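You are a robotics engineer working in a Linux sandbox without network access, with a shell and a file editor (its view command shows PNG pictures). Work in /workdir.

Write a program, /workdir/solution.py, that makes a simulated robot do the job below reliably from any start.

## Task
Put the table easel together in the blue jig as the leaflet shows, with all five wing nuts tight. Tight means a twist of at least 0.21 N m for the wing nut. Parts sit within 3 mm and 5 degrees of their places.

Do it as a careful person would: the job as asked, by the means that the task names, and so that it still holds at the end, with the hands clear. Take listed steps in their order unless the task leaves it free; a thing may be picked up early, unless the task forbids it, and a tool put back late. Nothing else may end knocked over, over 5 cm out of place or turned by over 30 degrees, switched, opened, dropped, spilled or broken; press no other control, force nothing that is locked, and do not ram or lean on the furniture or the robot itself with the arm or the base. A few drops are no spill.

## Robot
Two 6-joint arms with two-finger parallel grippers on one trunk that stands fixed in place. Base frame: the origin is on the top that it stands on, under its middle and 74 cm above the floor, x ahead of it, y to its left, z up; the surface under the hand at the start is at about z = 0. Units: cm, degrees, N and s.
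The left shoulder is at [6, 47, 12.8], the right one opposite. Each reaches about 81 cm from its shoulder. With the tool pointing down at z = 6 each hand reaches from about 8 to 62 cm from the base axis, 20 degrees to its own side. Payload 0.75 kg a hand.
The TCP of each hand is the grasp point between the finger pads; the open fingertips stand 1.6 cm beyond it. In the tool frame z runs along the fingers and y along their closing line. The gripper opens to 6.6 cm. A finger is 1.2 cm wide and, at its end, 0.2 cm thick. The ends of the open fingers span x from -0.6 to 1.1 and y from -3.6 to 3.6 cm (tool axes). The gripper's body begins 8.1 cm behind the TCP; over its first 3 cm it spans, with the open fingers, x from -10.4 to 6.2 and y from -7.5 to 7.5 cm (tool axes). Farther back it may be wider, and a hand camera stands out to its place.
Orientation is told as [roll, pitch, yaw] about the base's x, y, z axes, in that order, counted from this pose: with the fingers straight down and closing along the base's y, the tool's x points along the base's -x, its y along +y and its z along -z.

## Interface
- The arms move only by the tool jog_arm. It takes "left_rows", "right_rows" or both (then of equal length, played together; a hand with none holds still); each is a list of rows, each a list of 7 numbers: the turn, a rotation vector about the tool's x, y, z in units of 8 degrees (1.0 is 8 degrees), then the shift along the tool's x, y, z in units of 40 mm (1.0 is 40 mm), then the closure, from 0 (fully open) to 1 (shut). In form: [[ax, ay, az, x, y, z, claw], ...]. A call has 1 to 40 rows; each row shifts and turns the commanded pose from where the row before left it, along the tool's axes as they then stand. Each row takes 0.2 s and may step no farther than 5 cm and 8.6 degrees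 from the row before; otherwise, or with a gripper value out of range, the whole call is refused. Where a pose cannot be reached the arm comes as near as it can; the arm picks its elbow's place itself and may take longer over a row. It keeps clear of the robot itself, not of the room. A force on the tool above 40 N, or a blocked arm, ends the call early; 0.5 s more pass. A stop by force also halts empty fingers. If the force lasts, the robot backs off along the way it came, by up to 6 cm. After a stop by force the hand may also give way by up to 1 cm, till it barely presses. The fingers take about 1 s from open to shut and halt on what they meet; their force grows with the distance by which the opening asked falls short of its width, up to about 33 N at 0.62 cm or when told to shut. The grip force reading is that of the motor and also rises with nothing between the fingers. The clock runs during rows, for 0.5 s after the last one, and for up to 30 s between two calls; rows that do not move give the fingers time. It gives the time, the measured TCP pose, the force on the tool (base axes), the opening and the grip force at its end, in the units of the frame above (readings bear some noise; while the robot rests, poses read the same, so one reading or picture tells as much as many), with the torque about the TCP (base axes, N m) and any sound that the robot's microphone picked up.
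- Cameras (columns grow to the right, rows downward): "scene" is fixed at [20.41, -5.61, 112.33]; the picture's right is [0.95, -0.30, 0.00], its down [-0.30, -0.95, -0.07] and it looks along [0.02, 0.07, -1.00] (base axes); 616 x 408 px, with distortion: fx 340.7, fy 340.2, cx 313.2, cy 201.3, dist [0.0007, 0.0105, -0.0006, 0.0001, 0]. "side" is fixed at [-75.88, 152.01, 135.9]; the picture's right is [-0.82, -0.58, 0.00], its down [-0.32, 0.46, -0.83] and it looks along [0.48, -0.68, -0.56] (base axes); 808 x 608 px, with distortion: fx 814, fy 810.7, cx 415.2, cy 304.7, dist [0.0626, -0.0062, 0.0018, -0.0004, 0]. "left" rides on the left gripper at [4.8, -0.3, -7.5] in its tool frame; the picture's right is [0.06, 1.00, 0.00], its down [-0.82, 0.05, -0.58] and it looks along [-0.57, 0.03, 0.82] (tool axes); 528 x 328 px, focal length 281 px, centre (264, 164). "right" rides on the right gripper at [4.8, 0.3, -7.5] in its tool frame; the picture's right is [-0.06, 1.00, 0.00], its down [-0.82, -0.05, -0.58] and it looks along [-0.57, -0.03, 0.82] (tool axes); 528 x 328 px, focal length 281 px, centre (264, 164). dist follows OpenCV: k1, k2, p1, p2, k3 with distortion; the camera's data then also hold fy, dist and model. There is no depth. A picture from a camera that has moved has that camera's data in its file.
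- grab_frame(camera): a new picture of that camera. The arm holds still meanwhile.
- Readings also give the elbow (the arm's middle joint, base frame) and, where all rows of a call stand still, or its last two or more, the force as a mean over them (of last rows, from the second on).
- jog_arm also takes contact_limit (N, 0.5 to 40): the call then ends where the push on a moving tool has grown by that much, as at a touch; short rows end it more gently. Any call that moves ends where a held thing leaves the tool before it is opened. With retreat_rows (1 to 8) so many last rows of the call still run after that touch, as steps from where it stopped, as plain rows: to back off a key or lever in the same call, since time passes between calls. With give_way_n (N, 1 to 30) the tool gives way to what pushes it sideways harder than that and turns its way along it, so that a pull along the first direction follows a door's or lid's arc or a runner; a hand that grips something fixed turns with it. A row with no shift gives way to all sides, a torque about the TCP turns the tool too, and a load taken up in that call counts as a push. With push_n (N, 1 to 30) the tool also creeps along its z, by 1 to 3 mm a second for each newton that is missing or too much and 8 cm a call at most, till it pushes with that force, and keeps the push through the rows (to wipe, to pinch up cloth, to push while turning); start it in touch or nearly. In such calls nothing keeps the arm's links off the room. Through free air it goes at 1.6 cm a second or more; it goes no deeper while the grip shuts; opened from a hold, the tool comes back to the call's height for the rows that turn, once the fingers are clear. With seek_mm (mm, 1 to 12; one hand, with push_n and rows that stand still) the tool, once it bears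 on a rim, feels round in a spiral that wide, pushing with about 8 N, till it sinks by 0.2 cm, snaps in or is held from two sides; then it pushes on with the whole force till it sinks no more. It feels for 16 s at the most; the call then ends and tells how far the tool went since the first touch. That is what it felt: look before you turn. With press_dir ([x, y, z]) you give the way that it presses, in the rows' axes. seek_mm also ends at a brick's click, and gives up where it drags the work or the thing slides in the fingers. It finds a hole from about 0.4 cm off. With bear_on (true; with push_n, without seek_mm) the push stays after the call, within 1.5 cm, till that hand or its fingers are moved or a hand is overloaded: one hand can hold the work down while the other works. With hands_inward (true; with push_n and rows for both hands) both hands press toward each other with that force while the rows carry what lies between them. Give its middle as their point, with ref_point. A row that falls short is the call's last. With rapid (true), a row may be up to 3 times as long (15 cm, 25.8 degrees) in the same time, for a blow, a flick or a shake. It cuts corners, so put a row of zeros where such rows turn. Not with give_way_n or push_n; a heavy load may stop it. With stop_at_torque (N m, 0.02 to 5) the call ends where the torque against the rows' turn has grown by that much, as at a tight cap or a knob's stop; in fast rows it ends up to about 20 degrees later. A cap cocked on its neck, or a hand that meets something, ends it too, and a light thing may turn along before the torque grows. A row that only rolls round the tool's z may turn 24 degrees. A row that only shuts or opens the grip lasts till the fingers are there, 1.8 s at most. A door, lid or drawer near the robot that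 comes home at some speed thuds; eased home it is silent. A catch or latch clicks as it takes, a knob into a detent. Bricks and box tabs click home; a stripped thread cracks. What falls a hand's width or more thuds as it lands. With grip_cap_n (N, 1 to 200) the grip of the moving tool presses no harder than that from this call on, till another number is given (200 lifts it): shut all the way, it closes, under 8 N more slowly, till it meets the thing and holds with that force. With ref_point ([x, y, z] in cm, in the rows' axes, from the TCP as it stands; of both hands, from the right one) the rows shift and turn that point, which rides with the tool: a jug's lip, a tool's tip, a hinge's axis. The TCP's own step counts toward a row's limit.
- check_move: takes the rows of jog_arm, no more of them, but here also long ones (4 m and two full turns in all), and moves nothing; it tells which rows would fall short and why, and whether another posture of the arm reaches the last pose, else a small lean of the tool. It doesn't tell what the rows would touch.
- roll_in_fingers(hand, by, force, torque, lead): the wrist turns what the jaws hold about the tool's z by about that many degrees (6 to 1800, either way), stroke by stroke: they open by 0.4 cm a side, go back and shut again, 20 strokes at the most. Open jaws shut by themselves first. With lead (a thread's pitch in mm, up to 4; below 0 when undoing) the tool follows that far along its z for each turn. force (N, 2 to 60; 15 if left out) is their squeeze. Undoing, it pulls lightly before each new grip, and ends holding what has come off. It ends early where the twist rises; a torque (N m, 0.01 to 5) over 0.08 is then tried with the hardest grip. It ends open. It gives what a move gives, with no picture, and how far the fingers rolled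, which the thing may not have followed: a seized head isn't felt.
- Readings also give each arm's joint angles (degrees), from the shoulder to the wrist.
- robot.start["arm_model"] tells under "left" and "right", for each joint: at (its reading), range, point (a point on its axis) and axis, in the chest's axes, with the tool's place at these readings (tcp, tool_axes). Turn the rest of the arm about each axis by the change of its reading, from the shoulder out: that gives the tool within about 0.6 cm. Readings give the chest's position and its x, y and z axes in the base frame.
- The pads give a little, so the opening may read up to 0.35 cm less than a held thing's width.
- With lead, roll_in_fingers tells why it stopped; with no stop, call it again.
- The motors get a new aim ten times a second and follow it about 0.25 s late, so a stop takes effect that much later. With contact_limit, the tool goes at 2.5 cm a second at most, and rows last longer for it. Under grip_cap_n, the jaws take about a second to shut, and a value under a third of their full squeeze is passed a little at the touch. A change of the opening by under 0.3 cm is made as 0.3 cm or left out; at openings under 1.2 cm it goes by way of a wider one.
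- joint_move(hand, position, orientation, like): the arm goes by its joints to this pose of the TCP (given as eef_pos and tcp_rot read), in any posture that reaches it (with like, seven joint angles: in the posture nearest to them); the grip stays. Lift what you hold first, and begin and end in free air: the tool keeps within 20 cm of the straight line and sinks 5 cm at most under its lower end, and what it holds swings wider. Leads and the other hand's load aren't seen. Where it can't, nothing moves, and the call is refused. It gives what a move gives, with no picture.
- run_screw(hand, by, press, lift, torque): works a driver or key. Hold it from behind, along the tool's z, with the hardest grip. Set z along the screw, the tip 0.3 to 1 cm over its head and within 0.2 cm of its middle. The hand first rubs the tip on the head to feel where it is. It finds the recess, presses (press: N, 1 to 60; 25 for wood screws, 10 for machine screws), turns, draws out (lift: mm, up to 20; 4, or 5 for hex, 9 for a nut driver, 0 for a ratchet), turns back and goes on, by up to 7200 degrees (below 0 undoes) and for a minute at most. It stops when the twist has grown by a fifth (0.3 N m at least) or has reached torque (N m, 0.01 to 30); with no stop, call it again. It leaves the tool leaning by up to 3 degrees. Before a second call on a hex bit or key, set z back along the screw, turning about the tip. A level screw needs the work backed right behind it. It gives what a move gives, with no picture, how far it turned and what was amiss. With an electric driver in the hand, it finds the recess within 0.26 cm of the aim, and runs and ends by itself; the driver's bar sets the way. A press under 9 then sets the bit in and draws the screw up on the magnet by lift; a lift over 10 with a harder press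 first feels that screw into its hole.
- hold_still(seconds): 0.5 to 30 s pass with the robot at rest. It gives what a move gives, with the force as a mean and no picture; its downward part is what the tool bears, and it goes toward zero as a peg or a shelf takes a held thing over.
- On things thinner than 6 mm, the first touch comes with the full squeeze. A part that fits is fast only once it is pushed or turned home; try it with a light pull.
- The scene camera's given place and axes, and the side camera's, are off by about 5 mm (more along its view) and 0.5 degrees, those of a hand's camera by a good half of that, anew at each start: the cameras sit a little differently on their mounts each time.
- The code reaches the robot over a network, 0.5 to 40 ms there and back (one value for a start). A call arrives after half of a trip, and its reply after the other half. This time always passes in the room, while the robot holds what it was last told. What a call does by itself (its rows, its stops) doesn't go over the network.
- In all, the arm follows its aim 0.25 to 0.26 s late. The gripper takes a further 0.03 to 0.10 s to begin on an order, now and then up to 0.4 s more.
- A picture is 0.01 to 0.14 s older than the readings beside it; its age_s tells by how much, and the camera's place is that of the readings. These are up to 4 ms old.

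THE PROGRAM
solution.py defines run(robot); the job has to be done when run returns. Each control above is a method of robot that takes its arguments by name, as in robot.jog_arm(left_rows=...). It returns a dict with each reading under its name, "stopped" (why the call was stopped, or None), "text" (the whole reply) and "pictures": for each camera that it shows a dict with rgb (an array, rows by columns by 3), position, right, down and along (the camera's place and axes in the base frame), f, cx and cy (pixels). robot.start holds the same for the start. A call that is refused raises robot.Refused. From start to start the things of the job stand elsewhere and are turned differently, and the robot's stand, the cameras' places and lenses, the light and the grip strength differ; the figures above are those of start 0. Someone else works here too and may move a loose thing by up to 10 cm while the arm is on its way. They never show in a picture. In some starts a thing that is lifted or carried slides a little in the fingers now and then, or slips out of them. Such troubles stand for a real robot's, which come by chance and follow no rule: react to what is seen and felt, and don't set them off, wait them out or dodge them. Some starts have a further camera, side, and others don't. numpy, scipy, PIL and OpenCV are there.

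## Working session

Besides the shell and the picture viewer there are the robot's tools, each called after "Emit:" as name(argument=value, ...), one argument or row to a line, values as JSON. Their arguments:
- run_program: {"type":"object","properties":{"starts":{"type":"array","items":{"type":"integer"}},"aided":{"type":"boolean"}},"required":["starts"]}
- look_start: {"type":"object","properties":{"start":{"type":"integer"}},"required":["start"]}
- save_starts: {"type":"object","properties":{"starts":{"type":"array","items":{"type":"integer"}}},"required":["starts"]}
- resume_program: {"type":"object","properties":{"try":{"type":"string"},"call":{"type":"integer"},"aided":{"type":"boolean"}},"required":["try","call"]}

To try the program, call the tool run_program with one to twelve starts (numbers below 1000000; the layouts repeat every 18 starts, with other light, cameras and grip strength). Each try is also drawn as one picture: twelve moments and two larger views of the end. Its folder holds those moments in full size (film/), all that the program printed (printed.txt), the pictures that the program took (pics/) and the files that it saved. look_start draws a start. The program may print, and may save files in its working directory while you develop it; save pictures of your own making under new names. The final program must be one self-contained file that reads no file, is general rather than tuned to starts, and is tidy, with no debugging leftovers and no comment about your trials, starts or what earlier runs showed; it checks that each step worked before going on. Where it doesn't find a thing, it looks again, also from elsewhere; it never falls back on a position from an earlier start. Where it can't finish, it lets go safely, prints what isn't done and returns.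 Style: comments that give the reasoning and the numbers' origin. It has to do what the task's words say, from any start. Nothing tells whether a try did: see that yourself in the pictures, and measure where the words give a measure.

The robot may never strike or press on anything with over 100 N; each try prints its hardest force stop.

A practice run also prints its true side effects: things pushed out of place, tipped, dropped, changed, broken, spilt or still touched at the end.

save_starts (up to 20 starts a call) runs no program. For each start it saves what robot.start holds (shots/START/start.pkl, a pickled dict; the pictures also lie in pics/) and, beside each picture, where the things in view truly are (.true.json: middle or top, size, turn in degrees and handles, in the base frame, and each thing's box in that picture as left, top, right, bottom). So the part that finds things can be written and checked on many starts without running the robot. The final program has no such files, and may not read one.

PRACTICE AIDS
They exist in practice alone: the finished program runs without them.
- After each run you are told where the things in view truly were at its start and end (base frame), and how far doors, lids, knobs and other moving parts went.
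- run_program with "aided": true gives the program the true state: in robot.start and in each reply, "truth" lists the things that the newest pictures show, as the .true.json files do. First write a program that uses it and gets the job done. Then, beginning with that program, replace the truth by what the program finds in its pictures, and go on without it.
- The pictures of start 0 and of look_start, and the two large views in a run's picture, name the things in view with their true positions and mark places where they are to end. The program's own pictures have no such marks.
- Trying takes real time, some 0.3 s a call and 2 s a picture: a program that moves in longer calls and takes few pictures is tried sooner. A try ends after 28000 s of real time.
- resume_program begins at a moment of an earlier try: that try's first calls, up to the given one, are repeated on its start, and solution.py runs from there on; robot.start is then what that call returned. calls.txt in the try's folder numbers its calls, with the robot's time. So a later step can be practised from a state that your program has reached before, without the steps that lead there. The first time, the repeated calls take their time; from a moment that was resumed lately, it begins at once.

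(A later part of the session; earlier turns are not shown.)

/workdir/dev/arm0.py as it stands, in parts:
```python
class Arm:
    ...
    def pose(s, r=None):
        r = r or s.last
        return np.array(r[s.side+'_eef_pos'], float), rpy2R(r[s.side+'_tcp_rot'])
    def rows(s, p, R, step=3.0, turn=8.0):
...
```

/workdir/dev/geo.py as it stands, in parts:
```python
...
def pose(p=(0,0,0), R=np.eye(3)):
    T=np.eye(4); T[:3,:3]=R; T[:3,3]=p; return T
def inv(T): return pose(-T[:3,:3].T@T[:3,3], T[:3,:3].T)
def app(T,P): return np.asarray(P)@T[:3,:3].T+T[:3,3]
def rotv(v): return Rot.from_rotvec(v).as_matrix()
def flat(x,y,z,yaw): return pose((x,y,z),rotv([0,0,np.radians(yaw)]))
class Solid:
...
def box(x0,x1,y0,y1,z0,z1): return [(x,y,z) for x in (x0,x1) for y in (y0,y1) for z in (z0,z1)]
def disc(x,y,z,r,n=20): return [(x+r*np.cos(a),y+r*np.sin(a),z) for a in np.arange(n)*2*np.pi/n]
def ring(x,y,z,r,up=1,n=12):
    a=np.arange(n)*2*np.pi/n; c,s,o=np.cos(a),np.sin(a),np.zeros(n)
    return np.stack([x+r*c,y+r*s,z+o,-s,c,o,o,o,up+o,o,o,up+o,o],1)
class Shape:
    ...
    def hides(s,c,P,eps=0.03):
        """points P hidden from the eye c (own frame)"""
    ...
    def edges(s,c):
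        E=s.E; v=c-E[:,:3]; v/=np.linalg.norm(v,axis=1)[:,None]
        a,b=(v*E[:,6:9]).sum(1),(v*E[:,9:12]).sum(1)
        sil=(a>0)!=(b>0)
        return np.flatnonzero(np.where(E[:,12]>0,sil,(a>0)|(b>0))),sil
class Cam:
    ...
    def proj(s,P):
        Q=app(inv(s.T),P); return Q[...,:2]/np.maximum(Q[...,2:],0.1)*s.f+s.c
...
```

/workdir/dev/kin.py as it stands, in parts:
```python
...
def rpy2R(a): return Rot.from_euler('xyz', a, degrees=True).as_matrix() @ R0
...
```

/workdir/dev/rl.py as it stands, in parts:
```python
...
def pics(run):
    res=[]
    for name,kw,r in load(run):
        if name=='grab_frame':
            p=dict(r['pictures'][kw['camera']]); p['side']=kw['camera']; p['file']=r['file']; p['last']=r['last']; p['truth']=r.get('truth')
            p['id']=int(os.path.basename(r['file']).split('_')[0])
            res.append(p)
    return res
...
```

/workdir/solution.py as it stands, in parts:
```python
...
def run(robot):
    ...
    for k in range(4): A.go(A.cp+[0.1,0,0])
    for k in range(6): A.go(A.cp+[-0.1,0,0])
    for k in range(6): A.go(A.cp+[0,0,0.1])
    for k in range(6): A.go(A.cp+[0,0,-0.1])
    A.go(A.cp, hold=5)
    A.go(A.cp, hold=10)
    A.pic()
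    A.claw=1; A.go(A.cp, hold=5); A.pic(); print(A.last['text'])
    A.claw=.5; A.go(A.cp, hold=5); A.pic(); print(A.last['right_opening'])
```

View /workdir/v/a.png

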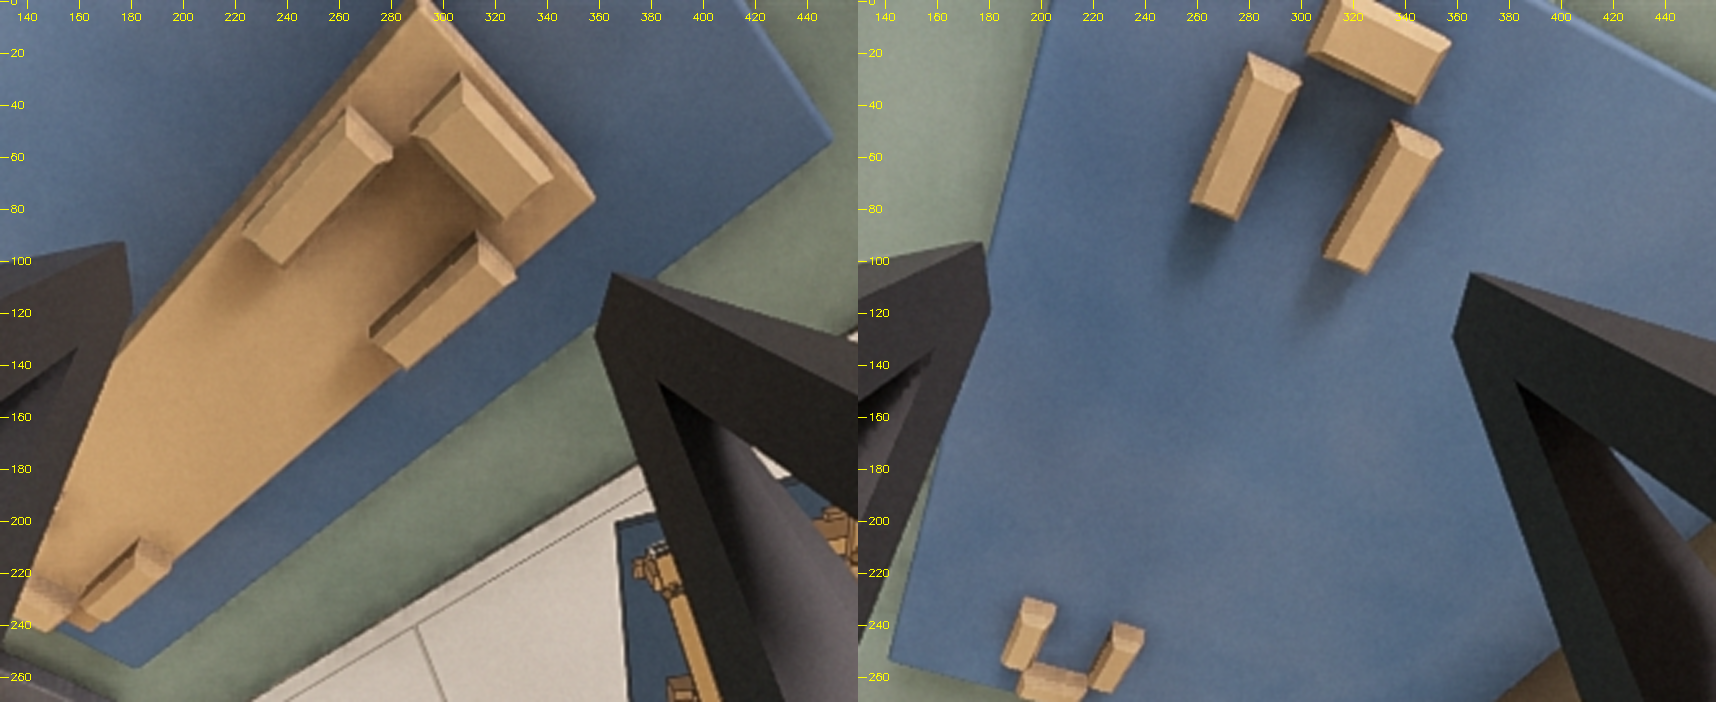

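```bash
cd /workdir && cat > dev/par.py <<'EOF'
from geo import *
G=dict(pt=1.2, hx=9.0, rw=2.7, rl=9.6, rz=3.7, gh=1.0, gw=1.0, ch=0.3, hg=1.15, hy0=4.5, hy1=7.5, he=8.05, hew=1.3,
       lx=-9.0, lg=1.05, ly0=7.5, ly1=10.5, le=11.05, lew=1.3, lgh=1.0,
       rail_h=1.2, rail_s=2.0, rail_m=2.5, rail_d=6.0, sr=0.3, led_h=3.6, led_s=1.7, led_d=9.0, dow=0.7, dr=0.28,
       leg_a=2.5, leg_b=20.75, leg_w=25.0, leg_t=1.0, hole=0.36, mast_a=6.8, mast_b=24.8, mast_c=1.6, mast_t=1.0,
       leaf_h=1.0, leaf_t=0.2, piv=4.0, prop_0=4.4, prop_1=23.0, prop_2=24.0, prop_t=1.0, prop_w=1.0)
def guide(x0,x1,y0,y1,z0,z1,c):
    return Solid(box(x0,x1,y0,y1,z0,z1-c)+box(x0+c,x1-c,y0+c,y1-c,z1,z1),'wood')
def jig(g):
    S=[Solid(box(-15,15,-13.5,13.5,0,g['pt']),'blue',0.6),Solid(box(g['hx']-g['rw'],g['hx']+g['rw'],-g['rl'],g['rl'],g['pt'],g['rz']),'wood')]
    for x,gap,y0,y1,e,ew,z,h in ((g['hx'],g['hg'],g['hy0'],g['hy1'],g['he'],g['hew'],g['rz'],g['gh']),(g['lx'],g['lg'],g['ly0'],g['ly1'],g['le'],g['lew'],g['pt'],g['lgh'])):
        for s in (1,-1):
            a,b=sorted((s*y0,s*y1))
            S+=[guide(x+gap,x+gap+g['gw'],a,b,z,z+h,g['ch']),guide(x-gap-g['gw'],x-gap,a,b,z,z+h,g['ch'])]
            a,b=sorted((s*e,s*(e+g['gw'])))
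            S+=[guide(x-ew,x+ew,a,b,z,z+h,g['ch'])]
    return Shape(S)
def stud(x,z0,z1,r,kind='steel'): return Solid(disc(x,0,z0,r,16)+disc(x,0,z1-0.1,r,16)+disc(x,0,z1,r-0.1,16),kind)
def rail(g):
    h=g['rail_h']
    return Shape([Solid(box(-8,8,-1.1,1.1,0,h),'wood')]+[stud(x,h,h+l,g['sr']) for x,l in ((-g['rail_d'],g['rail_s']),(0,g['rail_m']),(g['rail_d'],g['rail_s']))])
def ledge(g):
    h=g['led_h']
    return Shape([Solid(box(-11,11,-1,1,0,h),'wood')]+[stud(x,h,h+g['led_s'],g['sr']) for x in (-g['led_d'],g['led_d'])]+[stud(0,h,h+g['dow'],g['dr'],'wood')])
def leg(g):
    L=26.1/2; t=g['leg_t']
    return Shape([Solid(box(L-g['leg_w'],L,-1,1,0,t),'wood'),Solid(box(-L,L-g['leg_w'],-1,1,0,t),'black')],[ring(L-g[k],0,t,g['hole']) for k in ('leg_a','leg_b')])
def mast(g):
    L=26.3/2; t=g['mast_t']; c=L-g['mast_c']
    return Shape([Solid(box(-L,c,-1.1,1.1,0,t),'wood'),Solid(box(c,c+.6,-1.1,1.1,0,t)+box(L,L,-.3,.3,.2,t-.2),'brass')],[ring(L-g[k],0,t,g['hole']) for k in ('mast_a','mast_b')])
def prop(g):
    x=2.05; t=g['prop_t']; w=g['prop_w']
    return Shape([Solid(box(x-g['prop_1'],x-g['prop_0'],-w,w,0,t),'wood'),Solid(box(x-g['prop_2'],x-g['prop_1'],-w,w,0,t),'black'),Solid(box(x-g['piv'],x,-1,1,0,g['leaf_t']),'brass')],[ring(x-g['leaf_h'],0,g['leaf_t'],g['hole'])])
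def board(w,l): return Shape([Solid(box(-l/2,l/2,-w/2,w/2,0,1.1),'grey',0.6)])
def world(truth,g):
    W=[]
    for t in truth:
        n=t['name']; c=t['centre']
        if 'yaw' not in t: continue
        z=t['foot_top_z'][0]; y=t['yaw']
        if n=='easel jig': W.append(['jig',jig(g),flat(c[0],c[1],0,y+90)])
        if n=='head rail': W.append(['rail',rail(g),flat(c[0],c[1],z,y)])
        if n=='picture ledge': W.append(['ledge',ledge(g),flat(c[0],c[1],z,y)])
        if n=='easel leg': W.append(['leg',leg(g),flat(c[0],c[1],z,y+90)])
        if n=='easel mast': W.append(['mast',mast(g),flat(c[0],c[1],z,y+90)])
        if n=='hinged prop': W.append(['prop',prop(g),flat(c[0],c[1],z,y+90)])
        if n=='leg board': W.append(['lboard',board(23,31),flat(c[0],c[1],0,y+90)])
        if n=='rail board': W.append(['rboard',board(23,28),flat(c[0],c[1],0,y+90)])
    return W
def visible(cam,W,k):
    _,sh,T=W[k]; c=app(inv(T),cam.T[:3,3]); idx,sil=sh.edges(c)
    P=app(T,sh.E[idx,:3]); uv=cam.proj(P); Q=app(inv(cam.T),P)
    ok=(uv>3).all(1)&(uv<[524,324]).all(1)&(Q[:,2]>2); idx,P=idx[ok],P[ok]
    for _,s2,T2 in W:
        if len(idx)==0: break
        I=inv(T2); ok=~s2.hides(app(I,cam.T[:3,3]),app(I,P)); idx,P=idx[ok],P[ok]
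    return idx,P
def overlay(cam,W,s=2):
    im=cv2.resize(cam.rgb[...,::-1],None,fx=s,fy=s,interpolation=cv2.INTER_CUBIC)
    for k in range(len(W)):
        idx,P=visible(cam,W,k)
        for u in (cam.proj(P)+.5)*s-.5: cv2.circle(im,(int(round(u[0]*16)),int(round(u[1]*16))),14,(0,0,255),-1,cv2.LINE_AA,4)
    return im
EOF
python3 - <<'EOF'
import sys; sys.path.insert(0,'dev')
from par import *; import rl
P=rl.pics('4'); T={}
for p in P:
    for i,t in enumerate(p['truth']): T[(t['name'],tuple(t['centre']))]=t
W=world(list(T.values()),G)
ims=[overlay(Cam(p,rl.rgb(p)),W,1.2) for p in P if p['id'] in (4,7,21,23,25,29,43,62,81)]
cv2.imwrite('v/a.png',np.vstack([np.hstack(ims[i:i+3]) for i in (0,3,6)]))
EOF
```

```text
(no output)
```

View /workdir/v/a.png

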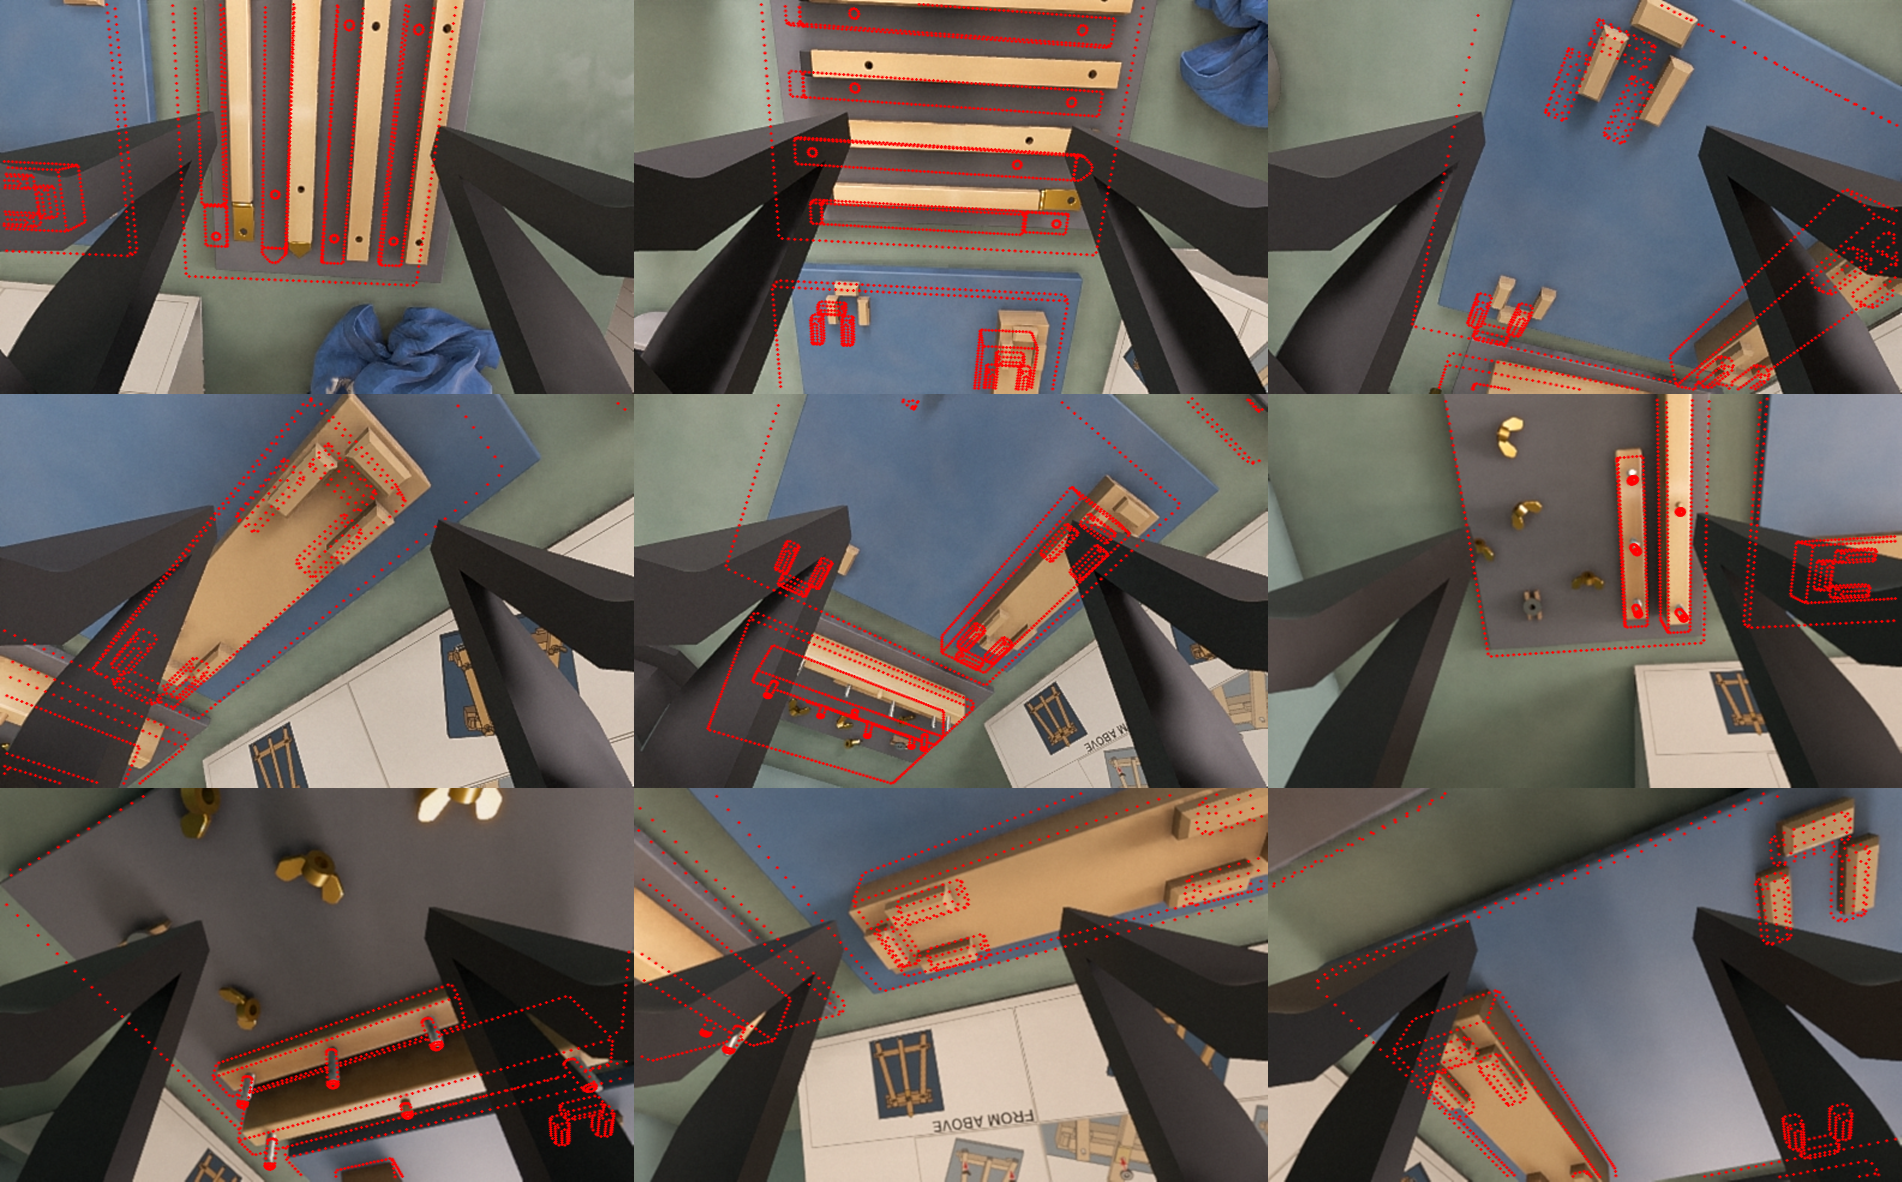

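```bash
cd /workdir; cat > dev/crop.py <<'EOF'
import cv2, numpy as np
def crop(f,x0,y0,w,h,s,gamma=1.0,tick=20):
    im=cv2.imread(f) if isinstance(f,str) else f
    im=(255*(im/255.)**gamma).astype(np.uint8)
    o=cv2.resize(im[y0:y0+h,x0:x0+w],None,fx=s,fy=s,interpolation=cv2.INTER_CUBIC)
    for x in range(-(-x0//tick)*tick,x0+w,tick):
        cv2.putText(o,str(x),(int((x-x0)*s)-10,14),0,.35,(0,255,255))
        for y in range(-(-y0//tick)*tick,y0+h,tick): cv2.circle(o,(int((x-x0+.5)*s),int((y-y0+.5)*s)),1,(0,255,255),-1)
    for y in range(-(-y0//tick)*tick,y0+h,tick): cv2.putText(o,str(y),(2,int((y-y0)*s)+4),0,.35,(0,255,255))
    return o
EOF
python3 - <<'EOF'
import sys; sys.path.insert(0,'dev')
from crop import *
a=[crop(f'runs/004_start11/pics/{k}_right.png',0,90,528,238,2.4,0.5) for k in (111,116,114)]
cv2.imwrite('v/a.png',np.vstack(a))
EOF
```

```text
(no output)
```

View /workdir/v/a.png

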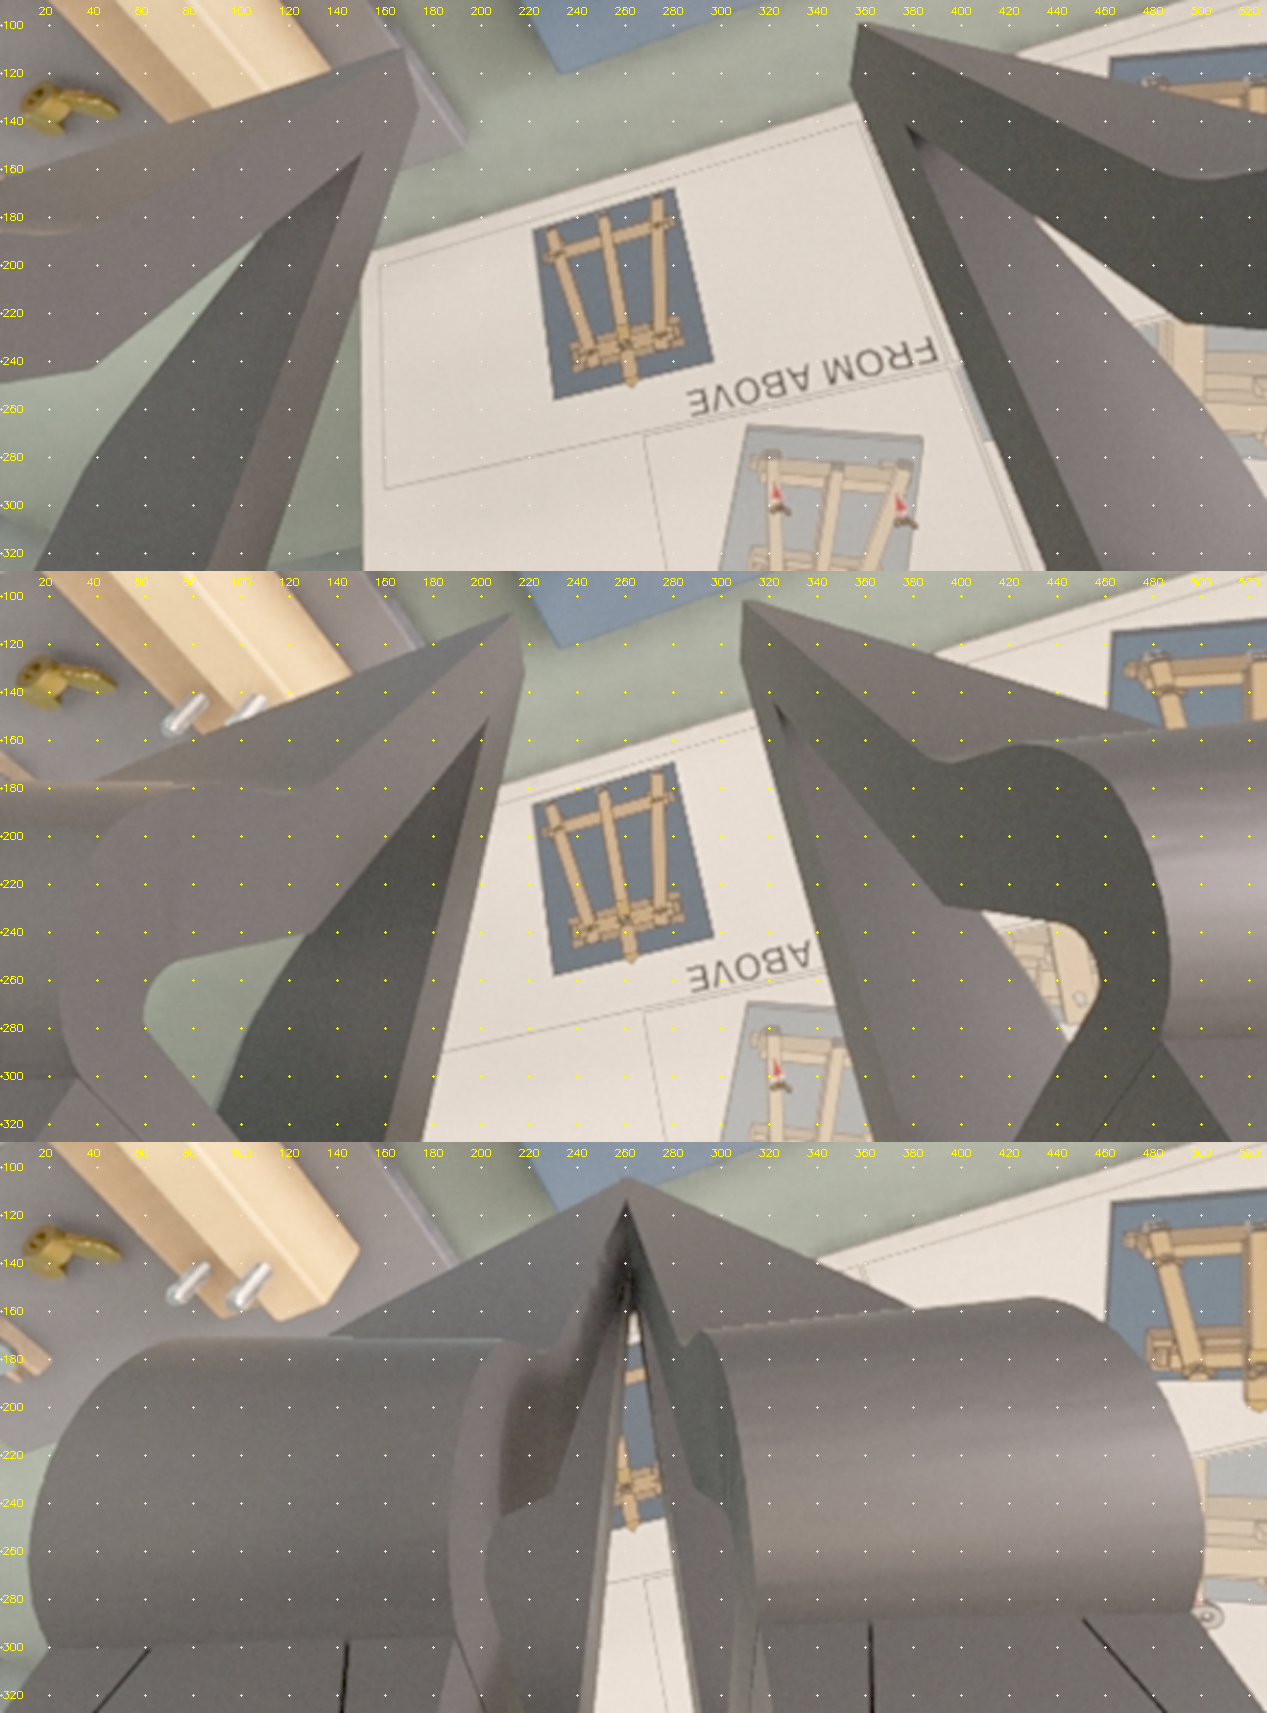

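```bash
cd /workdir; python3 - <<'EOF'
import sys; sys.path.insert(0,'dev')
import numpy as np
np.set_printoptions(precision=2,suppress=True)
def cam(sg):
    r=np.array([sg*0.06,0.9982,0]); d=np.array([-0.8166,sg*0.049,-0.5752]); a=np.array([-0.574,sg*0.0345,0.818])
    return np.array([4.745,-sg*0.285,-7.48]),np.stack([r,d,a],1)
c,R=cam(-1)
def tri(obs):
    A=[];b=[]
    for (u,v),sh in obs:
        d=R@[(u-263.5)/281.4,(v-163.5)/281.4,1]; d/=np.linalg.norm(d); M=np.eye(3)-np.outer(d,d)
        A.append(M); b.append(M@(c-[0,sh,0]))
    x,res,*_=np.linalg.lstsq(np.vstack(A),np.concatenate(b),rcond=None); return x,np.sqrt(res)
def on(uv,sh,axis,val):
    d=R@[(uv[0]-263.5)/281.4,(uv[1]-163.5)/281.4,1]; o=c-[0,sh,0]; return o+d*(val-o[axis])/d[axis]
print('A+',tri([((357,98),3.3),((309,101),1.65)]),'A-',tri([((166.5,109),-3.3),((214,106),-1.65)]))
print('B+',tri([((353,125),3.3),((308,127),1.65)]),'B-',tri([((174,134),-3.3),((218,132),-1.65)]))
print('C+',tri([((492,224),3.3),((394,229),1.65),((290,235),0)]),'C-',tri([((38,243),-3.3),((131,239),-1.65),((230,235),0)]))
print('notch+',tri([((497,164),3.3),((393,169),1.65),((284,175),0)]))
print('top+',tri([((428,161),1.65),((295,168),0)]))
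print('right+',tri([((487,255),1.65),((313,262),0)]),'left',tri([((26,270),-1.65),((187,262),0)]))
print('base',tri([((484,285),1.65),((314,290),0)]))
print('apex',tri([((377,142),3.3),((323,144),1.65)]))
# far inner edge: planes through camera
def plane(a,b,sh):
    da=R@[(a[0]-263.5)/281.4,(a[1]-163.5)/281.4,1]; db=R@[(b[0]-263.5)/281.4,(b[1]-163.5)/281.4,1]; n=np.cross(da,db); n/=np.linalg.norm(n); return n,n@(c-[0,sh,0])
def line(pl):
    N=np.array([p[0] for p in pl]); d=np.array([p[1] for p in pl])
    return [np.r_[np.linalg.lstsq(N[:,:2],d-N[:,2]*z,rcond=None)[0],z] for z in (1.5,0,-3,-6)]
print('far+',line([plane((353,125),(435,328),3.3),plane((308,127),(366,328),1.65),plane((266,160),(290,328),0)]))
print('far-',line([plane((174,134),(111,328),-3.3),plane((218,132),(176,328),-1.65),plane((261,160),(247,328),0)]))
print('outer+',line([plane((359,98),(527,137),3.3),plane((311,101),(490,155),1.65),plane((263,104),(382,159),0)]))
print('outer-',line([plane((164,109),(0,163),-3.3),plane((212,106),(40,176),-1.65),plane((259,104),(135,170),0)]))
print('near+',line([plane((357,98),(470,158),3.3),plane((309,101),(380,164),1.65)]))
EOF
```

```text
A+ (array([ 0.82, -0.02,  1.76]), array([0.01])) A- (array([0.92, 0.01, 1.53]), array([0.01]))
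B+ (array([-0.23, -0.01,  1.81]), array([0.01])) B- (array([-0.18, -0.05,  1.72]), array([0.01]))
C+ (array([ 1.07,  0.52, -4.31]), array([0.06])) C- (array([ 1.12, -0.5 , -4.33]), array([0.02]))
notch+ (array([ 2.02,  0.46, -3.93]), array([0.05]))
top+ (array([ 2.64,  0.56, -4.6 ]), array([0.]))
right+ (array([ 2.37,  0.62, -5.79]), array([0.])) left (array([ 2.38, -0.62, -5.76]), array([0.01]))
base (array([ 2.07,  0.63, -5.91]), array([0.]))
apex (array([ 0.12,  0.2 , -0.02]), array([0.02]))
far+ [array([-0.17, -0.05,  1.5 ]), array([-0.7 ,  0.09,  0.  ]), array([-1.75,  0.39, -3.  ]), array([-2.8 ,  0.68, -6.  ])]
far- [array([-0.15, -0.02,  1.5 ]), array([-0.67, -0.15,  0.  ]), array([-1.73, -0.42, -3.  ]), array([-2.78, -0.69, -6.  ])]
outer+ [array([0.91, 0.04, 1.5 ]), array([1.21, 0.68, 0.  ]), array([ 1.83,  1.94, -3.  ]), array([ 2.44,  3.21, -6.  ])]
outer- [array([ 0.93, -0.07,  1.5 ]), array([ 1.25, -0.67,  0.  ]), array([ 1.88, -1.88, -3.  ]), array([ 2.5 , -3.08, -6.  ])]
near+ [array([ 0.88, -0.01,  1.5 ]), array([1.13, 0.17, 0.  ]), array([ 1.62,  0.54, -3.  ]), array([ 2.12,  0.9 , -6.  ])]
```

```bash
cd /workdir && cat > dev/fit.py <<'EOF'
from par import *
KINDS=['table','wood','blue','grey','black','brass','steel','hole','finger']
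PAL={'table':(105,115,92),'wood':(205,160,105),'blue':(75,100,130),'grey':(95,85,85),'black':(40,38,38),'brass':(140,95,25),'steel':(130,130,130),'hole':(45,30,20),'finger':(40,38,38)}
def feat(rgb):
    l=np.log(np.asarray(rgb,np.float32)+12); r,g,b=l[...,0],l[...,1],l[...,2]
    return np.stack([(r+g+b)/3*0.35,(r-b)*0.7,(g-(r+b)/2)*1.4],-1)
PF=feat([PAL[k] for k in KINDS])
def finger_shape(op,m=0.0):
    S=[]
    for s in (1,-1):
        y=lambda v:s*(op/2+v)
        S.append(Solid([(-0.22,y(0),1.65),(0.88,y(0),1.65),(-0.22,y(.05),1.65),(0.88,y(.05),1.65),(2.15,y(.5),-4.5),(2.15,y(2.55),-4.5),(-2.8,y(.68),-6),(-2.8,y(3.1),-6),(1,y(.68),-6)],'finger',0.15))
        S.append(Solid([(x,y(v),z) for x,z in ((2.0,-3.9),(2.5,-4.3),(2.7,-4.8),(2.65,-5.4),(2.4,-5.8),(1.5,-6.6),(1.0,-4.3),(0,-7)) for v in (0.55,2.3 if z>-4.9 else 2.15)],'finger'))
    return Shape(S)
def sight(cam,W,k,sub=1):
    _,sh,T=W[k]; c=cam.T[:3,3]; idx,sil=sh.edges(app(inv(T),c)); idx=idx[::sub]
    P=app(T,sh.E[idx,:3]); uv=cam.proj(P); Q=app(inv(cam.T),P)
    ok=(uv>3).all(1)&(uv<[524,324]).all(1)&(Q[:,2]>2)
    if hasattr(cam,'free'): ok[ok]=cam.free[uv[ok,1].astype(int),uv[ok,0].astype(int)]
    idx,P,uv=idx[ok],P[ok],uv[ok]
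    L=np.linalg.norm(P-c,axis=1); best=np.full(len(P),np.inf); back=np.zeros(len(P),int)
    for j,(_,s2,T2) in enumerate(W):
        I=inv(T2); o=app(I,c); d=(app(I,P)-o)/L[:,None]
        for i,x in enumerate(s2.solids):
            m=x.V.mean(0)-o; r2=((x.V-x.V.mean(0))**2).sum(1).max()
            near=np.flatnonzero((m@m-(d@m)**2<r2)&((sh.owner[idx]!=i)|(j!=k)))
            if not len(near): continue
            den=d[near]@x.planes[:,:3].T; num=-(x.planes[:,:3]@o+x.planes[:,3])
            with np.errstate(divide='ignore',invalid='ignore'): t=num/den
            t0=np.where(den<0,t,0).max(1); t1=np.where(den>=0,t,np.inf).min(1)
            hit=(t1-t0>0.03)&(t0<best[near]); best[near[hit]]=t0[hit]; back[near[hit]]=KINDS.index(x.kind)
    ok=best>L-0.12; idx,P,uv,back=idx[ok],P[ok],uv[ok],back[ok]
    own=np.array([KINDS.index(x.kind) for x in sh.solids]+[KINDS.index('hole')])[sh.owner[idx]]
    back=np.where(sil[idx]|(own==KINDS.index('hole')),back,own)
    t=cam.proj(P+0.01*sh.E[idx,3:6]@T[:3,:3].T)-uv; tl=np.linalg.norm(t,axis=1); n=np.stack([t[:,1],-t[:,0]],1)/(tl[:,None]+1e-9)
    out=sh.E[idx,6:9]+sh.E[idx,9:12]
    hole=own==KINDS.index('hole'); out[hole]=np.cross(sh.E[idx[hole],3:6],[0,0,1])
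    n*=np.where(((cam.proj(P+0.01*out@T[:3,:3].T)-uv)*n).sum(1)<0,-1,1)[:,None]
    ok=tl*100*0.35>0.8
    return idx[ok],P[ok],uv[ok],n[ok],own[ok],back[ok]
def search(cam,uv,n,own,back,r):
    s=np.arange(-r-1.5,r+1.51,0.5); t=np.stack([-n[:,1],n[:,0]],1)
    prof=0
    for a in (-1,0,1):
        X=(uv[:,None]+a*t[:,None]+n[:,None]*s[None,:,None]).astype(np.float32)
        prof=prof+cv2.remap(cam.F,X[...,0],X[...,1],cv2.INTER_LINEAR,borderMode=cv2.BORDER_REPLICATE)/3
    g=prof[:,2:]-prof[:,:-2]; s=s[1:-1]
    e=PF[back]-PF[own]; same=np.linalg.norm(e,axis=1)<1e-3; e=e/(np.linalg.norm(e,axis=1)[:,None]+1e-9)
    m=np.where(same[:,None],np.abs(g[...,0]),(g*e[:,None]).sum(2))
    pk=(m[:,1:-1]>m[:,:-2])&(m[:,1:-1]>=m[:,2:])
    sc=np.where(pk,m[:,1:-1]*np.exp(-0.5*(s[1:-1]/r)**2*2),0); j=sc.argmax(1)+1; i=np.arange(len(uv))
    a,b,c=m[i,j-1],m[i,j],m[i,j+1]
    off=s[j]+0.5*np.clip(0.5*(a-c)/(a-2*b+c-1e-9),-.5,.5)
    w=np.clip((b-0.008)/0.03,0,1)*(sc.max(1)>0)*np.where(same,0.5,1)
    return off,w,same
def jac(cam,P,n):
    Q=app(inv(cam.T),P); z=Q[:,2]
    g=np.stack([n[:,0]/z,n[:,1]/z,-(n*Q[:,:2]).sum(1)/z**2],1)*cam.f
    return g@cam.T[:3,:3].T
def nudge(T,d,c):
    R=rotv(d[3:]); return pose(R@(T[:3,3]-c)+c+d[:3],R@T[:3,:3])
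def prep(p,rgb,off=(0,0,0),pad=9):
    import kin
    cam=Cam(p,rgb); cam.F=cv2.GaussianBlur(feat(rgb),(0,0),0.7); r=p['last']; side=p['side']; cam.side=side; cam.id=p.get('id'); cam.read=r
    cam.tool=pose(r[side+'_eef_pos'],kin.rpy2R(r[side+'_tcp_rot'])); cam.op=r[side+'_opening']
    m=np.zeros((328,528),np.uint8)
    for x in finger_shape(cam.op).solids:
        uv=np.clip(cam.proj(app(cam.tool,x.V-np.array(off))),-3000,3000); cv2.fillConvexPoly(m,cv2.convexHull(uv.astype(np.int32)),1)
    cam.free=cv2.dilate(m,np.ones((2*pad+1,)*2))==0
    return cam
def coarse(cam,W,R=45):
    gx,gy=[cv2.Sobel(cv2.GaussianBlur(cam.F,(0,0),1.5),-1,a,1-a)/8*cam.free[...,None] for a in (1,0)]
    gx,gy=[np.pad(x,((R+2,R+2),(R+2,R+2),(0,0))) for x in (gx,gy)]
    best=(-1,); T0=cam.T.copy(); wr=app(cam.tool,[0,0,-20]); free=cam.free; del cam.free
    for it in range(2):
      for a in np.radians(np.arange(-6,6.1,1.5)):
        cam.T=nudge(T0,np.r_[0,0,0,T0[:3,2]*a],T0[:3,3]); acc=0
        for k in range(len(W)):
            idx,P,uv,n,own,back=sight(cam,W,k,3)
            for u,nn,e in zip(np.round(uv).astype(int),n,PF[back]-PF[own]):
                if e@e<1e-4: continue
                e=e/np.linalg.norm(e); sl=np.s_[u[1]+2:u[1]+2*R+3,u[0]+2:u[0]+2*R+3]
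                acc=acc+np.clip((gx[sl]*nn[0]+gy[sl]*nn[1])@e,0,0.02)
        if np.max(acc)>best[0]: best=(np.max(acc),cam.T.copy(),np.array(np.unravel_index(np.argmax(acc),acc.shape))[::-1]-R)
      sh=best[2]; k=1/(1+10/max(8,cam.T[2,3]*1.1))
      cam.T=nudge(best[1],np.r_[0,0,0,best[1][:3,:3]@[sh[1]/cam.f*k*0.9,-sh[0]/cam.f*k*0.9,0]],wr) if it==0 else nudge(best[1],np.r_[0,0,0,best[1][:3,:3]@[sh[1]/cam.f*0.9,-sh[0]/cam.f*0.9,0]],best[1][:3,3])
      T0=cam.T.copy(); best=(-1,)
    cam.free=free
def refine(cam,W,rs=(8,6,5,4,3,3,2,2),pr=(1.0,4)):
    for r in rs:
        H=np.diag([1/pr[0]**2]*3+[1/np.radians(pr[1])**2]*3)*3; c=cam.T[:3,3]
        b=-H@np.r_[c-cam.T0[:3,3],Rot.from_matrix(cam.T[:3,:3]@cam.T0[:3,:3].T).as_rotvec()]; Js=[];os_=[];ws=[]
        for k in range(len(W)):
            idx,P,uv,n,own,back=sight(cam,W,k)
            if not len(idx): continue
            off,w,same=search(cam,uv,n,own,back,r); g=jac(cam,P,n)
            Js.append(-np.hstack([g,np.cross(P-c,g)])); os_.append(off); ws.append(w*np.where(same,r<=4,1))
        if not Js: return None
        J,o,w0=np.vstack(Js),np.concatenate(os_),np.concatenate(ws); d=np.zeros(6)
        for it in range(6):
            w=w0/(1+((o-J@d)/(r/4))**2); d=np.linalg.solve(H+(J.T*w)@J,b+(J.T*w)@o)
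        cam.T=nudge(cam.T,d,c)
    e=o-J@d
    return len(o),(w0*(abs(e)<1)).sum()/len(o),np.sqrt((w*e*e).sum()/w.sum())
EOF
cat > dev/t1.py <<'EOF'
import sys; sys.path.insert(0,'dev')
from fit import *; import rl, pickle, time
np.set_printoptions(precision=2,suppress=True)
P=rl.pics('4'); T={}
for p in P:
    for i,t in enumerate(p['truth']): T[(t['name'],tuple(t['centre']))]=t
W=world(list(T.values()),G); out={}; ims=[]
for p in P:
    cam=prep(p,rl.rgb(p)); t=time.time()
    coarse(cam,W); r=refine(cam,W); out[p['id']]=cam.T
    print(p['id'],p['side'],np.array(r),cam.T[:3,3]-cam.T0[:3,3],np.degrees(Rot.from_matrix(cam.T0[:3,:3].T@cam.T[:3,:3]).as_rotvec()))
    im=overlay(cam,W,1.2); 
    if p['id'] in (4,7,21,23,25,11,43,62,81): ims.append(im)
pickle.dump(out,open('dev/cams4.pkl','wb'))
cv2.imwrite('v/a.png',np.vstack([np.hstack(ims[i:i+3]) for i in (0,3,6)]))
EOF
export OMP_NUM_THREADS=1; time python3 dev/t1.py
```

```text
2 left [1293.      0.57    0.53] [ 0.04 -0.71  0.08] [-1.44 -3.01  0.28]
4 left [962.     0.64   0.52] [-0.23 -0.61  0.29] [-0.87 -3.27 -0.13]
7 left [1422.      0.5     0.55] [-0.35 -0.92 -0.05] [-2.12 -1.45  1.05]
9 left [370.     0.53   0.36] [-0.49 -0.4   0.06] [-2.36 -0.38  0.43]
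11 left [304.     0.48   0.51] [-0.47 -0.29  0.08] [-2.79 -2.68 -0.78]
14 left [278.     0.51   0.48] [ 0.09 -0.36 -0.04] [-1.93 -2.34 -1.07]
16 left [527.     0.43   0.54] [-0.55 -0.83  0.62] [-1.54 -0.54  0.05]
18 left [423.     0.5    0.55] [-0.51 -1.02  0.83] [-0.07 -1.63 -0.24]
21 left [700.     0.4    0.51] [-0.79 -0.4  -0.34] [-2.9  -2.25 -1.15]
23 left [511.     0.32   0.56] [ 0.3  -0.03 -0.05] [-1.38 -4.29 -2.02]
25 left [1100.      0.45    0.54] [-1.04 -0.24 -0.27] [-3.04 -2.58 -0.56]
29 right [669.     0.62   0.43] [-0.41  0.57 -0.16] [-1.93 -0.89  0.28]
31 right [1031.      0.48    0.48] [-0.11  0.47  0.08] [-0.33 -1.03 -0.03]
34 right [149.     0.61   0.43] [-0.19  0.54  0.12] [-1.35 -1.33 -0.33]
36 right [323.     0.53   0.49] [-0.41  0.64  0.24] [ 0.82 -2.16 -0.66]
38 right [159.     0.7    0.37] [-0.22  0.41 -0.09] [-1.64 -0.55 -0.27]
41 right [142.     0.65   0.51] [0.03 0.77 0.16] [-1.26 -1.45 -0.98]
43 right [624.     0.47   0.53] [-0.54  0.53  0.05] [ 0.19 -2.4  -0.47]
46 right [111.     0.86   0.26] [0.05 0.57 0.13] [-1.49 -0.26 -0.03]
48 right [517.     0.54   0.5 ] [-0.38  0.59  0.18] [-1.07 -1.28 -0.38]
50 right [481.     0.51   0.5 ] [-0.38  0.3   1.11] [ 1.66 -1.57 -0.9 ]
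53 right [747.     0.38   0.5 ] [-0.36  0.53  0.4 ] [ 1.03 -1.73 -0.84]
55 right [401.     0.62   0.54] [-0.11  0.5  -0.09] [-1.57 -0.01  0.27]
57 right [143.     0.7    0.36] [-0.04  0.38 -0.04] [-1.07 -0.52  0.07]
60 right [676.     0.3    0.55] [0.2  0.43 0.04] [0.05 0.09 0.61]
62 right [476.     0.27   0.48] [-0.23  0.92 -0.  ] [-0.51 -0.39  0.73]
64 right [524.     0.39   0.51] [-0.72 -0.49  0.35] [-2.35  1.5   0.14]
66 right [390.     0.31   0.53] [-0.62 -0.17  0.23] [-1.83  1.75 -0.28]
69 right [1018.      0.38    0.48] [-0.72  0.16  0.63] [-0.52 -1.52 -0.31]
71 right [948.     0.28   0.59] [ 1.09  0.01 -0.7 ] [-0.56  1.75  1.64]
73 right [111.     0.56   0.36] [-0.31 -0.27  0.42] [-0.02  2.55  1.14]
76 right [100.     0.73   0.28] [-0.43  0.19 -0.82] [-1.63 -1.17 -0.35]
78 right [442.     0.38   0.52] [-0.07  0.55  0.23] [-0.61  0.37  0.77]
81 right [473.     0.31   0.42] [-1.4   0.34 -0.23] [-1.54 -2.2  -1.4 ]
111 right [306.     0.43   0.47] [ 1.15  0.74 -0.47] [ 1.29 -1.77 -0.21]
114 right [446.     0.33   0.55] [ 0.94  0.94 -0.75] [ 0.25 -2.46  0.02]
116 right [323.     0.41   0.48] [ 0.96  0.97 -0.83] [ 0.11 -2.53 -0.08]
real	0m16.167s
user	0m15.851s
sys	0m0.228s
```

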